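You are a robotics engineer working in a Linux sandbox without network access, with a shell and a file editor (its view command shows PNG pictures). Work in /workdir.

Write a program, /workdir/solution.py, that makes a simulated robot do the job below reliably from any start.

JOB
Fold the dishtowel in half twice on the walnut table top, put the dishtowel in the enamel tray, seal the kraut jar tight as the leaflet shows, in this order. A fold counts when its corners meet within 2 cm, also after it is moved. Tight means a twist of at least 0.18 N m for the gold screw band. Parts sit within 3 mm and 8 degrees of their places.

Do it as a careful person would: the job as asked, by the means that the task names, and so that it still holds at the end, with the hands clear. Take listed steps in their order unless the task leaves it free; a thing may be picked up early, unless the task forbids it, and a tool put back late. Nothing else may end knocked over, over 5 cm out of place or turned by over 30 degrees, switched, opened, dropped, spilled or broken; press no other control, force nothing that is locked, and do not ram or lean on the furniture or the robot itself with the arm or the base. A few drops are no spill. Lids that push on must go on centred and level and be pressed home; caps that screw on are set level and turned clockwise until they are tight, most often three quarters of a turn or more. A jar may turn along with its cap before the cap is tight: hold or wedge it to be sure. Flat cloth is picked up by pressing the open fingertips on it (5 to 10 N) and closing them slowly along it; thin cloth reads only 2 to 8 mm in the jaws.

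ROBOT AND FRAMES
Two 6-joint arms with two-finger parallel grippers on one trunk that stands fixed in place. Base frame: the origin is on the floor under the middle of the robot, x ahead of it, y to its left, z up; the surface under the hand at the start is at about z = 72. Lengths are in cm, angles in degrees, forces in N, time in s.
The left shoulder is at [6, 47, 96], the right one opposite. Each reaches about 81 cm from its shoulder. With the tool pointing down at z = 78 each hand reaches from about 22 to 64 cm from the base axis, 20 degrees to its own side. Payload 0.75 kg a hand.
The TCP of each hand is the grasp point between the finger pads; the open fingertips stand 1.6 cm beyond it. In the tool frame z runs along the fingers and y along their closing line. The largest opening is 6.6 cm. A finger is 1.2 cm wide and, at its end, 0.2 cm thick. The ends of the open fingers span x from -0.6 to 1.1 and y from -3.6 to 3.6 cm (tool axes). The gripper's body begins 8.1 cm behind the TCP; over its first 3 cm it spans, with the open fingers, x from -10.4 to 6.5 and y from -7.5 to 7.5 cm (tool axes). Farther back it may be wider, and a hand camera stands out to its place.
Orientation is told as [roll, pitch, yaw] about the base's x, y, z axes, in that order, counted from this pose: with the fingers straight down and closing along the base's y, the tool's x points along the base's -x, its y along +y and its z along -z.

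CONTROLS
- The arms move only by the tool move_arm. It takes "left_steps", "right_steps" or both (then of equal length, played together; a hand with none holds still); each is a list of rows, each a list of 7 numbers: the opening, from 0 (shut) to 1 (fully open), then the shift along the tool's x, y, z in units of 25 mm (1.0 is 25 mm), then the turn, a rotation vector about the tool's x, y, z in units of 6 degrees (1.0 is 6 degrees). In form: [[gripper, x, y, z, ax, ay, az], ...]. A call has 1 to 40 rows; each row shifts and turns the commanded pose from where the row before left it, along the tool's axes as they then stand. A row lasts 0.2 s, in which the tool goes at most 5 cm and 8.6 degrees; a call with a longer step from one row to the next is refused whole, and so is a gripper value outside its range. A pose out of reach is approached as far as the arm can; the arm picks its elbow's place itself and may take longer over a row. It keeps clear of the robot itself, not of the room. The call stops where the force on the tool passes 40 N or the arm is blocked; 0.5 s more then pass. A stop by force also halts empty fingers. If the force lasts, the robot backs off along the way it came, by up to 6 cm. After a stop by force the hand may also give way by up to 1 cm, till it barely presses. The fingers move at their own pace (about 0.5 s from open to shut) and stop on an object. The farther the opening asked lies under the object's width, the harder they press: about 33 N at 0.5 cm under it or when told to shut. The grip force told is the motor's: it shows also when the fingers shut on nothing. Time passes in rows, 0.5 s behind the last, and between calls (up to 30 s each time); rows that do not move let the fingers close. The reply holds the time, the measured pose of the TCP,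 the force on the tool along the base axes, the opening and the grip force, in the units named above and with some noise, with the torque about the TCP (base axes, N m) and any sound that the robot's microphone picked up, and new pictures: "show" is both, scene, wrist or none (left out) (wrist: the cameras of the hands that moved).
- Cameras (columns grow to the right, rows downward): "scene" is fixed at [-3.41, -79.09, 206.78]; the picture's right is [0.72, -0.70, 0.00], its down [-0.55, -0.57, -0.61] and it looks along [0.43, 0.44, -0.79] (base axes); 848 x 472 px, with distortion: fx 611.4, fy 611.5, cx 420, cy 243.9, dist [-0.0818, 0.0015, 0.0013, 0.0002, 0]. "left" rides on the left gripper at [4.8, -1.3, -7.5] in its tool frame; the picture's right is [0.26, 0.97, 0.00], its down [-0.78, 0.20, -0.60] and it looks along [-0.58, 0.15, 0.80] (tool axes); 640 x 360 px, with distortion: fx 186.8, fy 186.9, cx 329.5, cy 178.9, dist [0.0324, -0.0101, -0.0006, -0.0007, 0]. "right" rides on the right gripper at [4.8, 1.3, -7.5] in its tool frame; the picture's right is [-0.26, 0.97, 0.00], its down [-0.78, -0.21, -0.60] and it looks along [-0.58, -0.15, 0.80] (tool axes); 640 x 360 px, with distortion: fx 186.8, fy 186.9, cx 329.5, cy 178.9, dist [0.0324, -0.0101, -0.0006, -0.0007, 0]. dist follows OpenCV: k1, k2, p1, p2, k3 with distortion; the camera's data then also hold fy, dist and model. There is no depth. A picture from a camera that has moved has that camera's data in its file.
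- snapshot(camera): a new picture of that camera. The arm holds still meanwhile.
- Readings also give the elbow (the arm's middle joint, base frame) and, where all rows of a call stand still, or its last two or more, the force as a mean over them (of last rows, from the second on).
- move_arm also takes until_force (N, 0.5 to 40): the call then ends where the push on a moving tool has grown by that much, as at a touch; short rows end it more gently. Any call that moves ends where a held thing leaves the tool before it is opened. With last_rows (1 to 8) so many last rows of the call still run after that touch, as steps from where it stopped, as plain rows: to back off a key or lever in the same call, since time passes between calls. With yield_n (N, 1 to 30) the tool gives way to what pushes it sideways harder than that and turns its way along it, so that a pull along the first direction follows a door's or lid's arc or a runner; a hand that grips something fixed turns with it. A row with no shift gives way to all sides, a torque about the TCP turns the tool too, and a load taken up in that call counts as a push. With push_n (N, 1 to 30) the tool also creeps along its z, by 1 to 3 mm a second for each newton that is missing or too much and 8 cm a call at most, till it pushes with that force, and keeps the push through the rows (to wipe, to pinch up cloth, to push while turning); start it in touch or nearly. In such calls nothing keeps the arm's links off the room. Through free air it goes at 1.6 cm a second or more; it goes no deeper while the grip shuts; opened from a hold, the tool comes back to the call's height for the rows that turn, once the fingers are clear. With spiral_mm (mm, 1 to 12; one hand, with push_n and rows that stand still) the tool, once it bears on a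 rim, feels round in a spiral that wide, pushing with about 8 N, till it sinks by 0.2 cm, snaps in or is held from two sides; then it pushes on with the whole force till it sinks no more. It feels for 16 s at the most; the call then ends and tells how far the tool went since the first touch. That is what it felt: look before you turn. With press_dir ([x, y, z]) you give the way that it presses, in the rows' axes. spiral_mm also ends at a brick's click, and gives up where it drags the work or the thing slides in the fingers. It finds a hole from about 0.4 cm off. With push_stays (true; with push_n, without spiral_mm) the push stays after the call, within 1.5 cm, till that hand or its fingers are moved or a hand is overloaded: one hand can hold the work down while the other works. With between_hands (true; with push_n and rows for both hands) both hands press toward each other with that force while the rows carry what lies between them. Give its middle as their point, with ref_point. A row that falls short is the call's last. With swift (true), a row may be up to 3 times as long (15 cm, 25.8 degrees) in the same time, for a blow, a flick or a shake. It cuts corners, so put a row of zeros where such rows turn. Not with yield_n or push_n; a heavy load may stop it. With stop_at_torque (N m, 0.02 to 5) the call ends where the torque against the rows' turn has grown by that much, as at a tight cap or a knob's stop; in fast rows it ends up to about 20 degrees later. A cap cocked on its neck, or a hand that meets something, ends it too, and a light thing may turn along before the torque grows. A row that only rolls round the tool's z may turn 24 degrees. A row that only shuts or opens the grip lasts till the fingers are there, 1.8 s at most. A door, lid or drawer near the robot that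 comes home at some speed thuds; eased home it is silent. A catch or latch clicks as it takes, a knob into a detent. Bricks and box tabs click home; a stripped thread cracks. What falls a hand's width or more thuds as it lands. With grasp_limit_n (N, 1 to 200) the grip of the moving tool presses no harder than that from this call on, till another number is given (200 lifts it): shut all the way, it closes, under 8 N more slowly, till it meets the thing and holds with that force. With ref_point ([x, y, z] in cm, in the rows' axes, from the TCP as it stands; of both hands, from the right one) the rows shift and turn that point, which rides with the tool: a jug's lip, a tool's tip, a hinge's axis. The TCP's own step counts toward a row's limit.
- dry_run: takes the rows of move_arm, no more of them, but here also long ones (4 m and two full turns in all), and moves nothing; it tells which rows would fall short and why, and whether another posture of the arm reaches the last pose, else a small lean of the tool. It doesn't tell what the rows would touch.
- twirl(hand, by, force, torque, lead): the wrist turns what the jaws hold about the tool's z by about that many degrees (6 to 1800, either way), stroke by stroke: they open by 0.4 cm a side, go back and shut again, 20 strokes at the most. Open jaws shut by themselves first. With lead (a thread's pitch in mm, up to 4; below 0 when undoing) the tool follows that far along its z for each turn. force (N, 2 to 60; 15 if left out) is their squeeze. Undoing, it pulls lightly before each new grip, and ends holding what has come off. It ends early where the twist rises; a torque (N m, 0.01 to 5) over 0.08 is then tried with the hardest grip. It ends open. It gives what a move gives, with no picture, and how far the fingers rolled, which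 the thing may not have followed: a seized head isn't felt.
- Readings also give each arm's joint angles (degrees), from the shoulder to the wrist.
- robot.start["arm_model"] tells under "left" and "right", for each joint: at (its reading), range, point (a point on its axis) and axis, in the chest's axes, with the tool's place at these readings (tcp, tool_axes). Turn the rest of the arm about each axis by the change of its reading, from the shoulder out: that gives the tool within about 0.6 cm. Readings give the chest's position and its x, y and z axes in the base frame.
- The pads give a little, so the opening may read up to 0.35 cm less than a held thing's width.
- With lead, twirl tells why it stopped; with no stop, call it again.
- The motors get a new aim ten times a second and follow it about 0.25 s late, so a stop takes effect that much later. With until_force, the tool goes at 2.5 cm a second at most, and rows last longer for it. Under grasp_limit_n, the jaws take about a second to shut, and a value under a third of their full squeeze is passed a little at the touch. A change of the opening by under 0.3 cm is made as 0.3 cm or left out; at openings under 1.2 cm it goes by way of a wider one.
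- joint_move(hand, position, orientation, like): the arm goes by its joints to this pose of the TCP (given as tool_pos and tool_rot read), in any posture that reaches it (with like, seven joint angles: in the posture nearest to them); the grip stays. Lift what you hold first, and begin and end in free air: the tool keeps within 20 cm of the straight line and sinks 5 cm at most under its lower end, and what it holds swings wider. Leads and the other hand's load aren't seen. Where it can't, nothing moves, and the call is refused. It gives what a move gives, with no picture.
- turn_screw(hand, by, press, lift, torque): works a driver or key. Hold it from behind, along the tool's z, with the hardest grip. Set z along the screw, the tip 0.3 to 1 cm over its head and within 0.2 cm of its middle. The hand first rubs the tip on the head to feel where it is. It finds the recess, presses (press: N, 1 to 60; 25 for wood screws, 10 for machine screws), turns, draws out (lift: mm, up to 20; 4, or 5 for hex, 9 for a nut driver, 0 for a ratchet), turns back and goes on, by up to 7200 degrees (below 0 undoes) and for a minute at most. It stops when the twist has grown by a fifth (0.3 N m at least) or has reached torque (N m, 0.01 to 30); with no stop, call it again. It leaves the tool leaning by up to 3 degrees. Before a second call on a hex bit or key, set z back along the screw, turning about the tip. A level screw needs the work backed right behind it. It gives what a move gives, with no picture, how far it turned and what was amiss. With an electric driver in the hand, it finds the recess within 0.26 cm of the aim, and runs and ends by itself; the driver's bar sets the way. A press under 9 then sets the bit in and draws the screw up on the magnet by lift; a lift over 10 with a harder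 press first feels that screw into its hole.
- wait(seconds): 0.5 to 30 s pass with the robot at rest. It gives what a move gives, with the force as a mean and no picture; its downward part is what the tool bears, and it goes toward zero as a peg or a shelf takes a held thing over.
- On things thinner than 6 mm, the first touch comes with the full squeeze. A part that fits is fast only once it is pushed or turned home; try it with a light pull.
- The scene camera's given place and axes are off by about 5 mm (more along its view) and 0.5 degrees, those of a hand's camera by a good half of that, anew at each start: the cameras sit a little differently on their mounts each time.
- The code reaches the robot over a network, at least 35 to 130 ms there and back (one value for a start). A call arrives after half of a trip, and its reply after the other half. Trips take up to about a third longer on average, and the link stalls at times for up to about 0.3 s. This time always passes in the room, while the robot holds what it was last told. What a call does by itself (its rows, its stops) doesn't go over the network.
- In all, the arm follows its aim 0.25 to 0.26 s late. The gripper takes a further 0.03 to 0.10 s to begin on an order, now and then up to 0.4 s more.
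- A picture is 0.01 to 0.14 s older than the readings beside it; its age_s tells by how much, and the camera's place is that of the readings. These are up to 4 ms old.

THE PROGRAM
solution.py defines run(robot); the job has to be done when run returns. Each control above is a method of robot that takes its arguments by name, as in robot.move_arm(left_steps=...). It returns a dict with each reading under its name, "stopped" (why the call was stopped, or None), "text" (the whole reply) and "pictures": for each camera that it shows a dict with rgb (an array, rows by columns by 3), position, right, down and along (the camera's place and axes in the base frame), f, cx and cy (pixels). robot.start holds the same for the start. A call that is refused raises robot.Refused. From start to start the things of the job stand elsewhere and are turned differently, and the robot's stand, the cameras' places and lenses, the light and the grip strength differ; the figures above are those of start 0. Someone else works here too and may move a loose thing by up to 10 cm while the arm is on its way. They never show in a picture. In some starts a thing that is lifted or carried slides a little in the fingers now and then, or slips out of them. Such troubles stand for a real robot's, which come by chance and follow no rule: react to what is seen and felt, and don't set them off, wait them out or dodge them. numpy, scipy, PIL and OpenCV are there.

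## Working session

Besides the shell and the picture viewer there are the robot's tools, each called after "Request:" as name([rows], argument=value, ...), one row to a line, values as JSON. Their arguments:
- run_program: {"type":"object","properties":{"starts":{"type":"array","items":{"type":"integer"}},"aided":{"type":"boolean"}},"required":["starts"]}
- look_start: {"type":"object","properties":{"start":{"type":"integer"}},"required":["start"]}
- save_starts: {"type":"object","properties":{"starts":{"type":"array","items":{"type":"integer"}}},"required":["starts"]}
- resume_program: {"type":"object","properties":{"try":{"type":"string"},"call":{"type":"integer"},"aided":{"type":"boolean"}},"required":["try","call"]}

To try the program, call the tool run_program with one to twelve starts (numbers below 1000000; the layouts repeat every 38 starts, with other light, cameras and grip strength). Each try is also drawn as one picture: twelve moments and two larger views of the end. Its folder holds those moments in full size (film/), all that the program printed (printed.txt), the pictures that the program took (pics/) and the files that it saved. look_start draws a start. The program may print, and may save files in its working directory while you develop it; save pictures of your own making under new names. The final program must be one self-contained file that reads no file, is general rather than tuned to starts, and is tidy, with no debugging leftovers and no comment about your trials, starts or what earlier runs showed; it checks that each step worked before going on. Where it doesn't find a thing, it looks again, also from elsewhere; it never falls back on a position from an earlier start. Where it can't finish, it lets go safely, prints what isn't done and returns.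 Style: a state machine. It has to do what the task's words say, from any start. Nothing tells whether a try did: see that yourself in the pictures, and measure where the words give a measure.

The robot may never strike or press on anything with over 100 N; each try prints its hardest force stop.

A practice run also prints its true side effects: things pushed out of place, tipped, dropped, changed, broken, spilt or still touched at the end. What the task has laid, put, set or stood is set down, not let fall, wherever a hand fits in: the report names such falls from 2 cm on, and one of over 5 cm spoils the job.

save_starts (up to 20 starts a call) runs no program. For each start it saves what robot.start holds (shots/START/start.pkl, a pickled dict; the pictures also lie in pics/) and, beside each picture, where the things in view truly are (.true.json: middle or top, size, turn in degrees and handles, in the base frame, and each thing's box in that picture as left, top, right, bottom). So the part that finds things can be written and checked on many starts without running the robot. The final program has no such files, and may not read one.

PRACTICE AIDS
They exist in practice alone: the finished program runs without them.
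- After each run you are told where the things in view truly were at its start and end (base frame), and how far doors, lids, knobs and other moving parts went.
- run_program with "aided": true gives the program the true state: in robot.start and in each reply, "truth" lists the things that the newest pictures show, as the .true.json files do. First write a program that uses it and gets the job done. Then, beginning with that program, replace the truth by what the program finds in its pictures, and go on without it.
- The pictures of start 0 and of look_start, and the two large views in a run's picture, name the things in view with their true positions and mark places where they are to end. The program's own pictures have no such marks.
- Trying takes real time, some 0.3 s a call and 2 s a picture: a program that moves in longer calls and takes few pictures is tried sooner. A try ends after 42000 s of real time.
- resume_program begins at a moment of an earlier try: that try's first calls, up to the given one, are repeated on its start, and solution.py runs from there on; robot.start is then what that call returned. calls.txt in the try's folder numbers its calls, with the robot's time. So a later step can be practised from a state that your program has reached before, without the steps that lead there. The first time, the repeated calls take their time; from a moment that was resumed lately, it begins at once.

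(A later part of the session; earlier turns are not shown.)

Request:
run_program(starts=[30,32,51,69,49,24,68,70,89,107,3,5], aided=true)

```text
start 30: the program ran to its end; ended at 220 s after 70 calls; force stops 0; side effects: none; picture: runs/047_start30/film.png
truly, at the start (base frame, cm): dishtowel middle [45.9, -0.1, 72.1], its own corners [[30.7, 20.8, 72.1], [30.7, -19.4, 72.1], [60.5, -20.4, 72.1], [60.4, 19.9, 72.1]], 100% lying open; walnut table top top [59.0, 2.0, 72.0], turned -90.0 degrees; enamel tray top [42.4, -36.7, 72.4], turned -108.0 degrees; kraut jar middle [53.3, 25.4, 77.7], turned 175.0 degrees; stoneware pickle weight middle [35.1, 41.9, 73.0], turned 59.0 degrees; orange jar gasket middle [56.0, 44.6, 74.4], turned -117.0 degrees; white airlock lid middle [70.7, 37.8, 73.0], turned 44.0 degrees; black rubber bung middle [29.6, 39.5, 72.9], turned 33.0 degrees; clear airlock chamber middle [40.6, 22.0, 74.5], turned -18.0 degrees; green airlock bell middle [45.7, 24.4, 73.5], turned 174.0 degrees; gold screw band middle [32.5, 27.9, 72.9], turned -28.0 degrees; red airlock cap middle [40.5, 28.7, 72.8], turned 157.0 degrees; airlock parts board middle [50.7, 47.3, 73.5], turned -117.0 degrees; enamel tray middle [42.4, -36.7, 73.2], turned -108.0 degrees
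truly, at the end (base frame, cm): dishtowel middle [38.7, -36.2, 73.0], its own corners [[35.1, -24.5, 72.6], [35.2, -25.4, 72.8], [34.4, -25.4, 73.0], [34.9, -25.5, 72.5]], 26% lying open; walnut table top top [59.0, 2.0, 72.0], turned -90.0 degrees; enamel tray top [42.4, -36.7, 72.4], turned -108.0 degrees; kraut jar middle [53.3, 25.4, 77.7], turned 175.0 degrees; stoneware pickle weight middle [35.1, 41.9, 73.0], turned 59.0 degrees; orange jar gasket middle [56.0, 44.6, 74.4], turned -117.0 degrees; white airlock lid middle [70.7, 37.8, 73.0], turned 44.0 degrees; black rubber bung middle [29.6, 39.5, 72.9], turned 33.0 degrees; clear airlock chamber middle [44.1, 24.1, 73.6], turned -62.0 degrees; green airlock bell middle [47.6, 25.2, 73.5], turned -179.0 degrees; gold screw band middle [32.5, 27.9, 72.9], turned -28.0 degrees; red airlock cap middle [40.5, 28.7, 72.8], turned 157.0 degrees; enamel tray middle [42.4, -36.7, 73.2], turned -108.0 degrees; airlock parts board middle [50.7, 47.3, 73.5], turned -117.0 degrees
Not done: seal the jar

start 32: the program ran to its end; ended at 266 s after 94 calls; force stops 0; side effects: none; picture: runs/047_start32/film.png
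truly, at the start (base frame, cm): dishtowel middle [46.0, -10.1, 72.1], its own corners [[30.7, 10.8, 72.1], [30.8, -29.4, 72.1], [60.5, -30.4, 72.1], [60.4, 9.9, 72.1]], 100% lying open; walnut table top top [59.0, -8.0, 72.0], turned -90.0 degrees; enamel tray top [54.0, -47.5, 72.4], turned -115.0 degrees; kraut jar middle [60.0, 19.7, 77.7], turned -23.0 degrees; stoneware pickle weight middle [36.5, 30.6, 73.0], turned 77.0 degrees; orange jar gasket middle [56.5, 33.0, 74.4], turned -90.0 degrees; white airlock lid middle [49.0, 16.5, 73.0], turned 51.0 degrees; black rubber bung middle [51.9, 9.1, 73.1], turned -147.0 degrees; clear airlock chamber middle [26.5, 20.0, 74.5], turned 13.0 degrees; green airlock bell middle [32.2, 12.4, 73.5], turned -176.0 degrees; gold screw band middle [29.5, 28.0, 72.9], turned 8.0 degrees; red airlock cap middle [56.1, 43.7, 72.8], turned -49.0 degrees; airlock parts board middle [50.5, 33.0, 73.5], turned -90.0 degrees
truly, at the end (base frame, cm): dishtowel middle [55.2, -48.6, 72.8], its own corners [[43.2, -46.5, 72.6], [43.4, -47.1, 72.9], [43.4, -46.8, 72.9], [44.2, -47.6, 72.5]], 27% lying open; walnut table top top [59.0, -8.0, 72.0], turned -90.0 degrees; enamel tray top [54.0, -47.5, 72.4], turned -115.0 degrees; kraut jar middle [60.0, 19.7, 77.7], turned -23.0 degrees; stoneware pickle weight middle [36.5, 30.6, 73.0], turned 77.0 degrees; orange jar gasket middle [56.5, 33.0, 74.4], turned -90.0 degrees; white airlock lid middle [49.0, 16.5, 73.0], turned 51.0 degrees; black rubber bung middle [47.3, 43.5, 72.9], turned -123.0 degrees; clear airlock chamber middle [26.5, 20.0, 74.5], turned 13.0 degrees; green airlock bell middle [32.2, 12.4, 73.5], turned -176.0 degrees; gold screw band middle [29.5, 28.0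, 72.9], turned 8.0 degrees; airlock parts board middle [50.5, 33.0, 73.5], turned -90.0 degrees; enamel tray middle [54.0, -47.5, 73.2], turned -115.0 degrees
Not done: seal the jar

start 51: the program ran to its end; ended at 253 s after 87 calls; force stops 0; side effects: none; picture: runs/047_start51/film.png
truly, at the start (base frame, cm): dishtowel middle [41.0, -5.1, 72.1], its own corners [[25.7, 15.8, 72.1], [25.8, -24.4, 72.1], [55.5, -25.4, 72.1], [55.4, 14.9, 72.1]], 100% lying open; walnut table top top [54.0, -3.0, 72.0], turned -90.0 degrees; enamel tray top [46.4, -44.2, 72.4], turned -101.0 degrees; kraut jar middle [50.3, 21.0, 77.7], turned -96.0 degrees; stoneware pickle weight middle [53.9, 29.7, 73.0], turned -98.0 degrees; orange jar gasket middle [62.3, 44.4, 74.4], turned -69.0 degrees; white airlock lid middle [38.5, 21.5, 73.0], turned -90.0 degrees; black rubber bung middle [42.5, 16.4, 72.9], turned 11.0 degrees; clear airlock chamber middle [36.3, 45.3, 74.5], turned -61.0 degrees; green airlock bell middle [23.6, 38.3, 73.5], turned -63.0 degrees; gold screw band middle [28.8, 21.1, 72.9], turned -162.0 degrees; red airlock cap middle [37.4, 34.6, 72.8], turned -117.0 degrees; airlock parts board middle [56.7, 42.3, 73.5], turned -69.0 degrees
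truly, at the end (base frame, cm): dishtowel middle [43.2, -43.1, 72.8], its own corners [[38.1, -31.9, 72.7], [37.7, -32.7, 72.9], [38.0, -32.7, 73.0], [38.0, -33.2, 72.5]], 27% lying open; walnut table top top [54.0, -3.0, 72.0], turned -90.0 degrees; enamel tray top [46.4, -44.2, 72.4], turned -101.0 degrees; kraut jar middle [50.3, 21.0, 77.7], turned -96.0 degrees; stoneware pickle weight middle [53.9, 29.7, 73.0], turned -98.0 degrees; orange jar gasket middle [62.3, 44.4, 74.4], turned -69.0 degrees; white airlock lid middle [38.5, 21.5, 73.0], turned -90.0 degrees; black rubber bung middle [30.0, 30.1, 72.9], turned 124.0 degrees; clear airlock chamber middle [36.3, 45.3, 74.5], turned -61.0 degrees; green airlock bell middle [23.6, 38.3, 73.5], turned -63.0 degrees; gold screw band middle [28.8, 21.1, 72.9], turned -162.0 degrees; red airlock cap middle [37.4, 34.6, 72.8], turned -117.0 degrees; enamel tray middle [46.4, -44.2, 73.2], turned -101.0 degrees; airlock parts board middle [56.7, 42.3, 73.5], turned -69.0 degrees
Not done: seal the jar

start 69: the program ran to its end; ended at 237 s after 80 calls; force stops 0; side effects: none; picture: runs/047_start69/film.png
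truly, at the start (base frame, cm): dishtowel middle [46.9, -4.8, 72.1], its own corners [[31.3, 15.9, 72.1], [32.0, -24.3, 72.1], [61.7, -24.8, 72.1], [58.8, 12.5, 76.3]], 100% lying open; walnut table top top [54.0, -3.0, 72.0], turned -90.0 degrees; enamel tray top [49.8, -41.6, 72.4], turned -109.0 degrees; kraut jar middle [49.2, 20.0, 77.7], turned 87.0 degrees; stoneware pickle weight middle [42.2, 32.9, 73.0], turned 162.0 degrees; orange jar gasket middle [62.5, 43.9, 74.4], turned -75.0 degrees; white airlock lid middle [37.5, 20.1, 73.0], turned 149.0 degrees; black rubber bung middle [55.7, 46.0, 73.9], turned 24.0 degrees; clear airlock chamber middle [29.0, 42.9, 74.5], turned -123.0 degrees; green airlock bell middle [58.7, 13.5, 73.5], turned 43.0 degrees; gold screw band middle [28.0, 27.0, 72.9], turned 46.0 degrees; red airlock cap middle [26.7, 40.4, 72.8], turned 17.0 degrees; airlock parts board middle [56.8, 42.3, 73.5], turned -75.0 degrees; kraut jar leaflet middle [75.3, 11.8, 85.3], turned -96.0 degrees
truly, at the end (base frame, cm): dishtowel middle [49.2, -40.8, 72.9], its own corners [[37.0, -39.0, 72.7], [37.7, -39.6, 72.9], [37.6, -40.1, 72.9], [38.3, -39.3, 72.5]], 27% lying open; walnut table top top [54.0, -3.0, 72.0], turned -90.0 degrees; enamel tray top [49.8, -41.6, 72.4], turned -109.0 degrees; kraut jar middle [49.2, 20.0, 77.7], turned 87.0 degrees; stoneware pickle weight middle [42.2, 32.9, 73.0], turned 162.0 degrees; orange jar gasket middle [62.5, 43.9, 74.4], turned -75.0 degrees; white airlock lid middle [37.5, 20.1, 73.0], turned 149.0 degrees; black rubber bung middle [55.7, 46.0, 73.9], turned 24.0 degrees; clear airlock chamber middle [29.0, 42.9, 74.5], turned -123.0 degrees; green airlock bell middle [58.7, 13.5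, 73.5], turned 43.0 degrees; gold screw band middle [28.0, 27.0, 72.9], turned 46.0 degrees; red airlock cap middle [26.7, 40.4, 72.8], turned 17.0 degrees; enamel tray middle [49.8, -41.6, 73.2], turned -109.0 degrees; airlock parts board middle [56.8, 42.3, 73.5], turned -75.0 degrees
Not done: seal the jar

start 49: the program ran to its end; ended at 266 s after 92 calls; force stops 0; side effects: none; picture: runs/047_start49/film.png
truly, at the start (base frame, cm): dishtowel middle [40.9, -5.1, 72.1], its own corners [[25.7, 15.8, 72.1], [25.7, -24.4, 72.1], [55.5, -25.4, 72.1], [55.4, 14.9, 72.1]], 100% lying open; walnut table top top [54.0, -3.0, 72.0], turned -90.0 degrees; enamel tray top [53.4, -42.0, 72.4], turned -64.0 degrees; kraut jar middle [50.2, 23.0, 77.7], turned -82.0 degrees; stoneware pickle weight middle [34.5, 34.6, 73.0], turned -134.0 degrees; orange jar gasket middle [59.2, 39.2, 74.4], turned -124.0 degrees; white airlock lid middle [30.5, 24.7, 73.0], turned 24.0 degrees; black rubber bung middle [32.7, 16.5, 72.9], turned 171.0 degrees; clear airlock chamber middle [44.3, 17.7, 73.6], turned 1.0 degrees; green airlock bell middle [60.6, 24.2, 73.5], turned -45.0 degrees; gold screw band middle [36.4, 43.7, 72.9], turned 162.0 degrees; red airlock cap middle [37.3, 21.2, 72.8], turned 2.0 degrees
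truly, at the end (base frame, cm): dishtowel middle [50.0, -43.3, 72.8], its own corners [[39.5, -37.1, 72.6], [39.4, -38.1, 72.9], [39.5, -38.1, 73.1], [40.4, -37.8, 72.5]], 28% lying open; walnut table top top [54.0, -3.0, 72.0], turned -90.0 degrees; enamel tray top [53.4, -42.0, 72.4], turned -64.0 degrees; kraut jar middle [50.2, 23.0, 77.7], turned -82.0 degrees; stoneware pickle weight middle [34.5, 34.6, 73.0], turned -134.0 degrees; orange jar gasket middle [59.2, 39.2, 74.4], turned -124.0 degrees; white airlock lid middle [30.5, 24.7, 73.0], turned 24.0 degrees; black rubber bung middle [28.1, 20.1, 72.9], turned -153.0 degrees; clear airlock chamber middle [44.3, 17.7, 73.6], turned 1.0 degrees; green airlock bell middle [60.6, 24.2, 73.5], turned -45.0 degrees; gold screw band middle [36.4, 43.7, 72.9], turned 162.0 degrees; red airlock cap middle [37.3, 21.2, 72.8], turned 2.0 degrees; airlock parts board middle [54.3, 42.5, 73.5], turned -124.0 degrees; enamel tray middle [53.4, -42.0, 73.2], turned -64.0 degrees; kraut jar leaflet middle [74.2, -0.6, 85.3], turned -94.0 degrees
Not done: seal the jar

start 24: the program ran to its end; ended at 208 s after 68 calls; force stops 0; side effects: none; picture: runs/047_start24/film.png
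truly, at the start (base frame, cm): dishtowel middle [50.9, -0.1, 72.1], its own corners [[35.7, 20.8, 72.1], [35.7, -19.4, 72.1], [65.5, -20.4, 72.1], [65.4, 19.9, 72.1]], 100% lying open; walnut table top top [64.0, 2.0, 72.0], turned -90.0 degrees; kraut jar middle [57.4, 29.1, 77.7], turned -82.0 degrees; stoneware pickle weight middle [37.3, 36.4, 73.0], turned 159.0 degrees; orange jar gasket middle [66.4, 43.7, 74.4], turned -84.0 degrees; white airlock lid middle [47.9, 32.2, 73.0], turned -179.0 degrees; black rubber bung middle [47.3, 52.5, 72.9], turned -145.0 degrees; clear airlock chamber middle [67.5, 28.4, 74.5], turned 75.0 degrees; green airlock bell middle [55.9, 56.1, 73.5], turned 124.0 degrees; gold screw band middle [43.6, 45.1, 72.9], turned -137.0 degrees; red airlock cap middle [42.2, 25.6, 72.8], turned -172.0 degrees; airlock parts board middle [60.4, 43.2, 73.5], turned -84.0 degrees
truly, at the end (base frame, cm): dishtowel middle [56.5, -37.2, 72.8], its own corners [[44.3, -36.4, 72.7], [44.7, -36.7, 72.8], [44.7, -36.9, 73.0], [45.5, -37.1, 72.5]], 28% lying open; walnut table top top [64.0, 2.0, 72.0], turned -90.0 degrees; enamel tray top [56.5, -37.2, 72.4], turned -106.0 degrees; kraut jar middle [57.4, 29.1, 77.7], turned -82.0 degrees; stoneware pickle weight middle [37.3, 36.4, 73.0], turned 159.0 degrees; orange jar gasket middle [66.4, 43.7, 74.4], turned -84.0 degrees; white airlock lid middle [47.9, 32.2, 73.0], turned -179.0 degrees; black rubber bung middle [47.3, 52.5, 72.9], turned -145.0 degrees; clear airlock chamber middle [67.5, 28.4, 74.5], turned 75.0 degrees; green airlock bell middle [55.9, 56.1, 73.5], turned 124.0 degrees; gold screw band middle [43.6, 45.1, 72.9], turned -137.0 degrees; red airlock cap middle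 [42.2, 25.6, 72.8], turned -172.0 degrees; enamel tray middle [56.5, -37.2, 73.2], turned -106.0 degrees; airlock parts board middle [60.4, 43.2, 73.5], turned -84.0 degrees
Not done: seal the jar

start 68: the program ran to its end; ended at 185 s after 65 calls; force stops 0; side effects: none; picture: runs/047_start68/film.png
truly, at the start (base frame, cm): dishtowel middle [45.9, -0.1, 72.1], its own corners [[30.7, 20.8, 72.1], [30.7, -19.4, 72.1], [60.5, -20.4, 72.1], [60.4, 19.9, 72.1]], 100% lying open; walnut table top top [59.0, 2.0, 72.0], turned -90.0 degrees; enamel tray top [42.4, -36.7, 72.4], turned -108.0 degrees; kraut jar middle [53.3, 25.4, 77.7], turned 175.0 degrees; stoneware pickle weight middle [35.1, 41.9, 73.0], turned 59.0 degrees; orange jar gasket middle [56.0, 44.6, 74.4], turned -117.0 degrees; white airlock lid middle [70.7, 37.8, 73.0], turned 44.0 degrees; black rubber bung middle [29.6, 39.5, 72.9], turned 33.0 degrees; clear airlock chamber middle [40.6, 22.0, 74.5], turned -18.0 degrees; green airlock bell middle [45.7, 24.4, 73.5], turned 174.0 degrees; gold screw band middle [32.5, 27.9, 72.9], turned -28.0 degrees; red airlock cap middle [40.5, 28.7, 72.8], turned 157.0 degrees; airlock parts board middle [50.7, 47.3, 73.5], turned -117.0 degrees; enamel tray middle [42.4, -36.7, 73.2], turned -108.0 degrees
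truly, at the end (base frame, cm): dishtowel middle [38.6, -36.4, 73.1], its own corners [[36.3, -24.5, 72.6], [36.1, -25.2, 73.1], [36.8, -25.2, 73.2], [36.2, -25.6, 72.5]], 26% lying open; walnut table top top [59.0, 2.0, 72.0], turned -90.0 degrees; enamel tray top [42.4, -36.7, 72.4], turned -108.0 degrees; kraut jar middle [53.3, 25.4, 77.7], turned 175.0 degrees; stoneware pickle weight middle [35.1, 41.9, 73.0], turned 59.0 degrees; orange jar gasket middle [56.0, 44.6, 74.4], turned -117.0 degrees; white airlock lid middle [70.7, 37.8, 73.0], turned 44.0 degrees; black rubber bung middle [29.6, 39.5, 72.9], turned 33.0 degrees; green airlock bell middle [43.8, 28.5, 72.9], turned -35.0 degrees; gold screw band middle [32.5, 27.9, 72.9], turned -28.0 degrees; red airlock cap middle [40.5, 28.7, 72.8], turned 157.0 degrees; enamel tray middle [42.4, -36.7, 73.2], turned -108.0 degrees; airlock parts board middle [50.7, 47.3, 73.5], turned -117.0 degrees
Not done: seal the jar

start 70: the program ran to its end; ended at 258 s after 93 calls; force stops 0; side effects: none; picture: runs/047_start70/film.png
truly, at the start (base frame, cm): dishtowel middle [45.9, -10.1, 72.1], its own corners [[30.7, 10.8, 72.1], [30.7, -29.4, 72.1], [60.5, -30.4, 72.1], [60.4, 9.9, 72.1]], 100% lying open; walnut table top top [59.0, -8.0, 72.0], turned -90.0 degrees; enamel tray top [53.9, -47.5, 72.4], turned -115.0 degrees; kraut jar middle [60.0, 19.7, 77.7], turned -23.0 degrees; stoneware pickle weight middle [36.5, 30.6, 73.0], turned 77.0 degrees; orange jar gasket middle [56.5, 33.0, 74.4], turned -90.0 degrees; white airlock lid middle [49.0, 16.5, 73.0], turned 51.0 degrees; black rubber bung middle [51.9, 9.1, 73.1], turned -147.0 degrees; clear airlock chamber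 middle [26.5, 20.0, 74.5], turned 13.0 degrees; green airlock bell middle [32.2, 12.4, 73.5], turned -176.0 degrees; gold screw band middle [29.6, 28.0, 72.9], turned 8.0 degrees; red airlock cap middle [56.1, 43.7, 72.8], turned -49.0 degrees; airlock parts board middle [50.5, 33.0, 73.5], turned -90.0 degrees
truly, at the end (base frame, cm): dishtowel middle [54.1, -47.8, 72.8], its own corners [[41.7, -45.8, 72.5], [42.6, -46.2, 72.9], [42.7, -45.9, 73.0], [42.8, -47.4, 72.5]], 27% lying open; walnut table top top [59.0, -8.0, 72.0], turned -90.0 degrees; enamel tray top [53.9, -47.5, 72.4], turned -115.0 degrees; kraut jar middle [60.0, 19.7, 77.7], turned -23.0 degrees; stoneware pickle weight middle [36.5, 30.6, 73.0], turned 77.0 degrees; orange jar gasket middle [56.5, 33.0, 74.4], turned -90.0 degrees; black rubber bung middle [45.4, 43.4, 72.9], turned -117.0 degrees; red airlock cap middle [56.1, 43.7, 72.8], turned -49.0 degrees; airlock parts board middle [50.5, 33.0, 73.5], turned -90.0 degrees; enamel tray middle [53.9, -47.5, 73.2], turned -115.0 degrees
Not done: seal the jar

start 89: the program ran to its end; ended at 216 s after 81 calls; force stops 0; side effects: none; picture: runs/047_start89/film.png
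truly, at the start (base frame, cm): dishtowel middle [41.0, -5.1, 72.1], its own corners [[25.7, 15.8, 72.1], [25.8, -24.4, 72.1], [55.5, -25.4, 72.1], [55.4, 14.9, 72.1]], 100% lying open; walnut table top top [54.0, -3.0, 72.0], turned -90.0 degrees; enamel tray top [46.4, -44.2, 72.4], turned -101.0 degrees; kraut jar middle [50.3, 21.0, 77.7], turned -96.0 degrees; stoneware pickle weight middle [53.9, 29.7, 73.0], turned -98.0 degrees; orange jar gasket middle [62.3, 44.4, 74.4], turned -69.0 degrees; white airlock lid middle [38.5, 21.5, 73.0], turned -90.0 degrees; black rubber bung middle [42.5, 16.4, 72.9], turned 11.0 degrees; clear airlock chamber middle [36.3, 45.3, 74.5], turned -61.0 degrees; green airlock bell middle [23.6, 38.3, 73.5], turned -63.0 degrees; gold screw band middle [28.8, 21.1, 72.9], turned -162.0 degrees; red airlock cap middle [37.4, 34.6, 72.8], turned -117.0 degrees
truly, at the end (base frame, cm): dishtowel middle [42.4, -44.5, 73.0], its own corners [[37.6, -33.1, 72.6], [37.7, -33.9, 72.9], [38.2, -34.0, 73.0], [38.0, -34.2, 72.5]], 26% lying open; walnut table top top [54.0, -3.0, 72.0], turned -90.0 degrees; enamel tray top [46.4, -44.2, 72.4], turned -101.0 degrees; kraut jar middle [50.3, 21.0, 77.7], turned -96.0 degrees; stoneware pickle weight middle [53.9, 29.7, 73.0], turned -98.0 degrees; orange jar gasket middle [62.3, 44.4, 74.4], turned -69.0 degrees; white airlock lid middle [38.5, 21.5, 73.0], turned -90.0 degrees; black rubber bung middle [41.8, 40.0, 72.9], turned 4.0 degrees; clear airlock chamber middle [36.3, 45.3, 74.5], turned -61.0 degrees; green airlock bell middle [23.6, 38.3, 73.5], turned -63.0 degrees; gold screw band middle [28.8, 21.1, 72.9], turned -162.0 degrees; red airlock cap middle [37.4, 34.6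, 72.8], turned -117.0 degrees; enamel tray middle [46.4, -44.2, 73.2], turned -101.0 degrees; airlock parts board middle [56.7, 42.3, 73.5], turned -69.0 degrees
Not done: seal the jar

start 107: the program ran to its end; ended at 224 s after 78 calls; force stops 0; side effects: none; picture: runs/047_start107/film.png
truly, at the start (base frame, cm): dishtowel middle [46.9, -4.8, 72.1], its own corners [[31.3, 15.9, 72.1], [32.0, -24.3, 72.1], [61.7, -24.8, 72.1], [58.8, 12.5, 76.3]], 100% lying open; walnut table top top [54.0, -3.0, 72.0], turned -90.0 degrees; enamel tray top [49.8, -41.6, 72.4], turned -109.0 degrees; kraut jar middle [49.2, 20.0, 77.7], turned 87.0 degrees; stoneware pickle weight middle [42.2, 32.9, 73.0], turned 162.0 degrees; orange jar gasket middle [62.5, 43.9, 74.4], turned -75.0 degrees; white airlock lid middle [37.5, 20.1, 73.0], turned 149.0 degrees; black rubber bung middle [55.7, 46.0, 73.9], turned 24.0 degrees; clear airlock chamber middle [29.0, 42.9, 74.5], turned -123.0 degrees; green airlock bell middle [58.7, 13.5, 73.5], turned 43.0 degrees; gold screw band middle [28.0, 27.0, 72.9], turned 46.0 degrees; red airlock cap middle [26.7, 40.4, 72.8], turned 17.0 degrees; airlock parts board middle [56.8, 42.3, 73.5], turned -75.0 degrees; kraut jar leaflet middle [75.3, 11.8, 85.3], turned -96.0 degrees
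truly, at the end (base frame, cm): dishtowel middle [49.5, -41.5, 72.8], its own corners [[37.2, -40.1, 72.5], [37.8, -40.5, 72.8], [37.9, -40.4, 72.9], [38.3, -41.1, 72.5]], 27% lying open; walnut table top top [54.0, -3.0, 72.0], turned -90.0 degrees; enamel tray top [49.8, -41.6, 72.4], turned -109.0 degrees; kraut jar middle [49.2, 20.0, 77.7], turned 87.0 degrees; stoneware pickle weight middle [42.2, 32.9, 73.0], turned 162.0 degrees; orange jar gasket middle [62.5, 43.9, 74.4], turned -75.0 degrees; white airlock lid middle [37.5, 20.1, 73.0], turned 149.0 degrees; black rubber bung middle [55.7, 46.0, 73.9], turned 24.0 degrees; clear airlock chamber middle [29.0, 42.9, 74.5], turned -123.0 degrees; green airlock bell middle [58.7, 13.5, 73.5], turned 43.0 degrees; gold screw band middle [28.0, 27.0, 72.9], turned 46.0 degrees; red airlock cap middle [26.7, 40.4, 72.8], turned 17.0 degrees; enamel tray middle [49.8, -41.6, 73.2], turned -109.0 degrees; airlock parts board middle [56.8, 42.3, 73.5], turned -75.0 degrees
Not done: seal the jar

start 3: the program ran to its end; ended at 193 s after 118 calls; force stops 2, the hardest at 48 N; side effects: none; picture: runs/047_start3/film.png
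truly, at the start (base frame, cm): dishtowel middle [45.9, -0.1, 72.1], its own corners [[30.7, 20.8, 72.1], [30.7, -19.4, 72.1], [60.5, -20.4, 72.1], [60.4, 19.9, 72.1]], 100% lying open; walnut table top top [59.0, 2.0, 72.0], turned -90.0 degrees; enamel tray top [50.7, -34.0, 72.4], turned -96.0 degrees; kraut jar middle [51.0, 30.5, 77.7], turned 166.0 degrees; stoneware pickle weight middle [61.9, 26.5, 73.0], turned 3.0 degrees; orange jar gasket middle [57.7, 45.5, 74.4], turned -96.0 degrees; white airlock lid middle [37.8, 30.6, 73.0], turned 128.0 degrees; black rubber bung middle [65.6, 43.7, 72.9], turned 84.0 degrees; clear airlock chamber middle [51.9, 51.9, 74.5], turned 129.0 degrees; green airlock bell middle [69.7, 31.0, 73.5], turned -70.0 degrees; gold screw band middle [33.9, 46.8, 72.9], turned -153.0 degrees; red airlock cap middle [29.0, 31.0, 72.8], turned -39.0 degrees; airlock parts board middle [51.7, 46.2, 73.5], turned -96.0 degrees; enamel tray middle [50.7, -34.0, 73.2], turned -96.0 degrees
truly, at the end (base frame, cm): dishtowel middle [45.9, -0.1, 72.1], its own corners [[30.7, 20.8, 72.1], [30.7, -19.4, 72.1], [60.5, -20.4, 72.1], [60.4, 19.9, 72.1]], 100% lying open; walnut table top top [59.0, 2.0, 72.0], turned -90.0 degrees; enamel tray top [50.7, -34.0, 72.4], turned -96.0 degrees; kraut jar middle [51.0, 30.6, 77.7], turned 166.0 degrees; stoneware pickle weight middle [61.9, 26.5, 73.0], turned 3.0 degrees; orange jar gasket middle [43.7, 35.8, 72.2], turned -151.0 degrees; white airlock lid middle [37.8, 30.6, 73.0], turned 128.0 degrees; black rubber bung middle [65.6, 43.7, 72.9], turned 84.0 degrees; clear airlock chamber middle [51.9, 51.9, 74.5], turned 129.0 degrees; green airlock bell middle [69.7, 31.0, 73.5],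 turned -70.0 degrees; gold screw band middle [33.9, 46.8, 72.9], turned -153.0 degrees; red airlock cap middle [29.0, 31.0, 72.8], turned -39.0 degrees; airlock parts board middle [51.7, 46.2, 73.5], turned -96.0 degrees; enamel tray middle [50.7, -34.0, 73.2], turned -96.0 degrees
Not done: fold the dishtowel once; fold it a second time; lay it in the tray; seal the jar

start 5: the program ran to its end; ended at 202 s after 121 calls; force stops 2, the hardest at 46 N; side effects: none; picture: runs/047_start5/film.png
truly, at the start (base frame, cm): dishtowel middle [44.2, -0.2, 72.1], its own corners [[28.0, 20.0, 72.1], [29.8, -20.1, 72.1], [59.5, -19.8, 72.1], [57.7, 20.4, 72.1]], 100% lying open; walnut table top top [59.0, 2.0, 72.0], turned -90.0 degrees; kraut jar middle [52.9, 33.0, 77.7], turned -90.0 degrees; stoneware pickle weight middle [45.3, 54.7, 73.0], turned -55.0 degrees; orange jar gasket middle [56.5, 43.0, 74.4], turned -90.0 degrees; white airlock lid middle [66.5, 47.4, 73.0], turned -114.0 degrees; black rubber bung middle [51.9, 49.0, 72.9], turned -23.0 degrees; clear airlock chamber middle [37.5, 26.7, 74.5], turned 41.0 degrees; green airlock bell middle [72.1, 30.7, 73.5], turned 37.0 degrees; gold screw band middle [28.6, 36.0, 72.9], turned 167.0 degrees; red airlock cap middle [40.9, 24.5, 72.8], turned 122.0 degrees; airlock parts board middle [50.5, 43.0, 73.5], turned -90.0 degrees; kraut jar leaflet middle [75.6, -0.2, 85.3], turned -83.0 degrees
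truly, at the end (base frame, cm): dishtowel middle [44.2, -0.2, 72.1], its own corners [[28.0, 20.0, 72.1], [29.8, -20.1, 72.1], [59.5, -19.8, 72.1], [57.7, 20.4, 72.1]], 100% lying open; walnut table top top [59.0, 2.0, 72.0], turned -90.0 degrees; enamel tray top [56.0, -38.0, 72.4], turned -95.0 degrees; kraut jar middle [53.1, 33.0, 77.7], turned -89.0 degrees; stoneware pickle weight middle [45.3, 54.7, 73.0], turned -55.0 degrees; orange jar gasket middle [43.4, 32.1, 72.2], turned -53.0 degrees; white airlock lid middle [66.5, 47.4, 73.0], turned -114.0 degrees; black rubber bung middle [51.9, 49.0, 72.9], turned -23.0 degrees; clear airlock chamber middle [37.5, 26.7, 74.5], turned 41.0 degrees; green airlock bell middle [72.1, 30.7, 73.5], turned 37.0 degrees; gold screw band middle [28.6, 36.0, 72.9], turned 167.0 degrees; red airlock cap middle [40.9, 24.5, 72.8], turned 122.0 degrees; airlock parts board middle [50.5, 43.0, 73.5], turned -90.0 degrees; enamel tray middle [56.0, -38.0, 73.2], turned -95.0 degrees
Not done: fold the dishtowel once; fold it a second time; lay it in the tray; seal the jar
```

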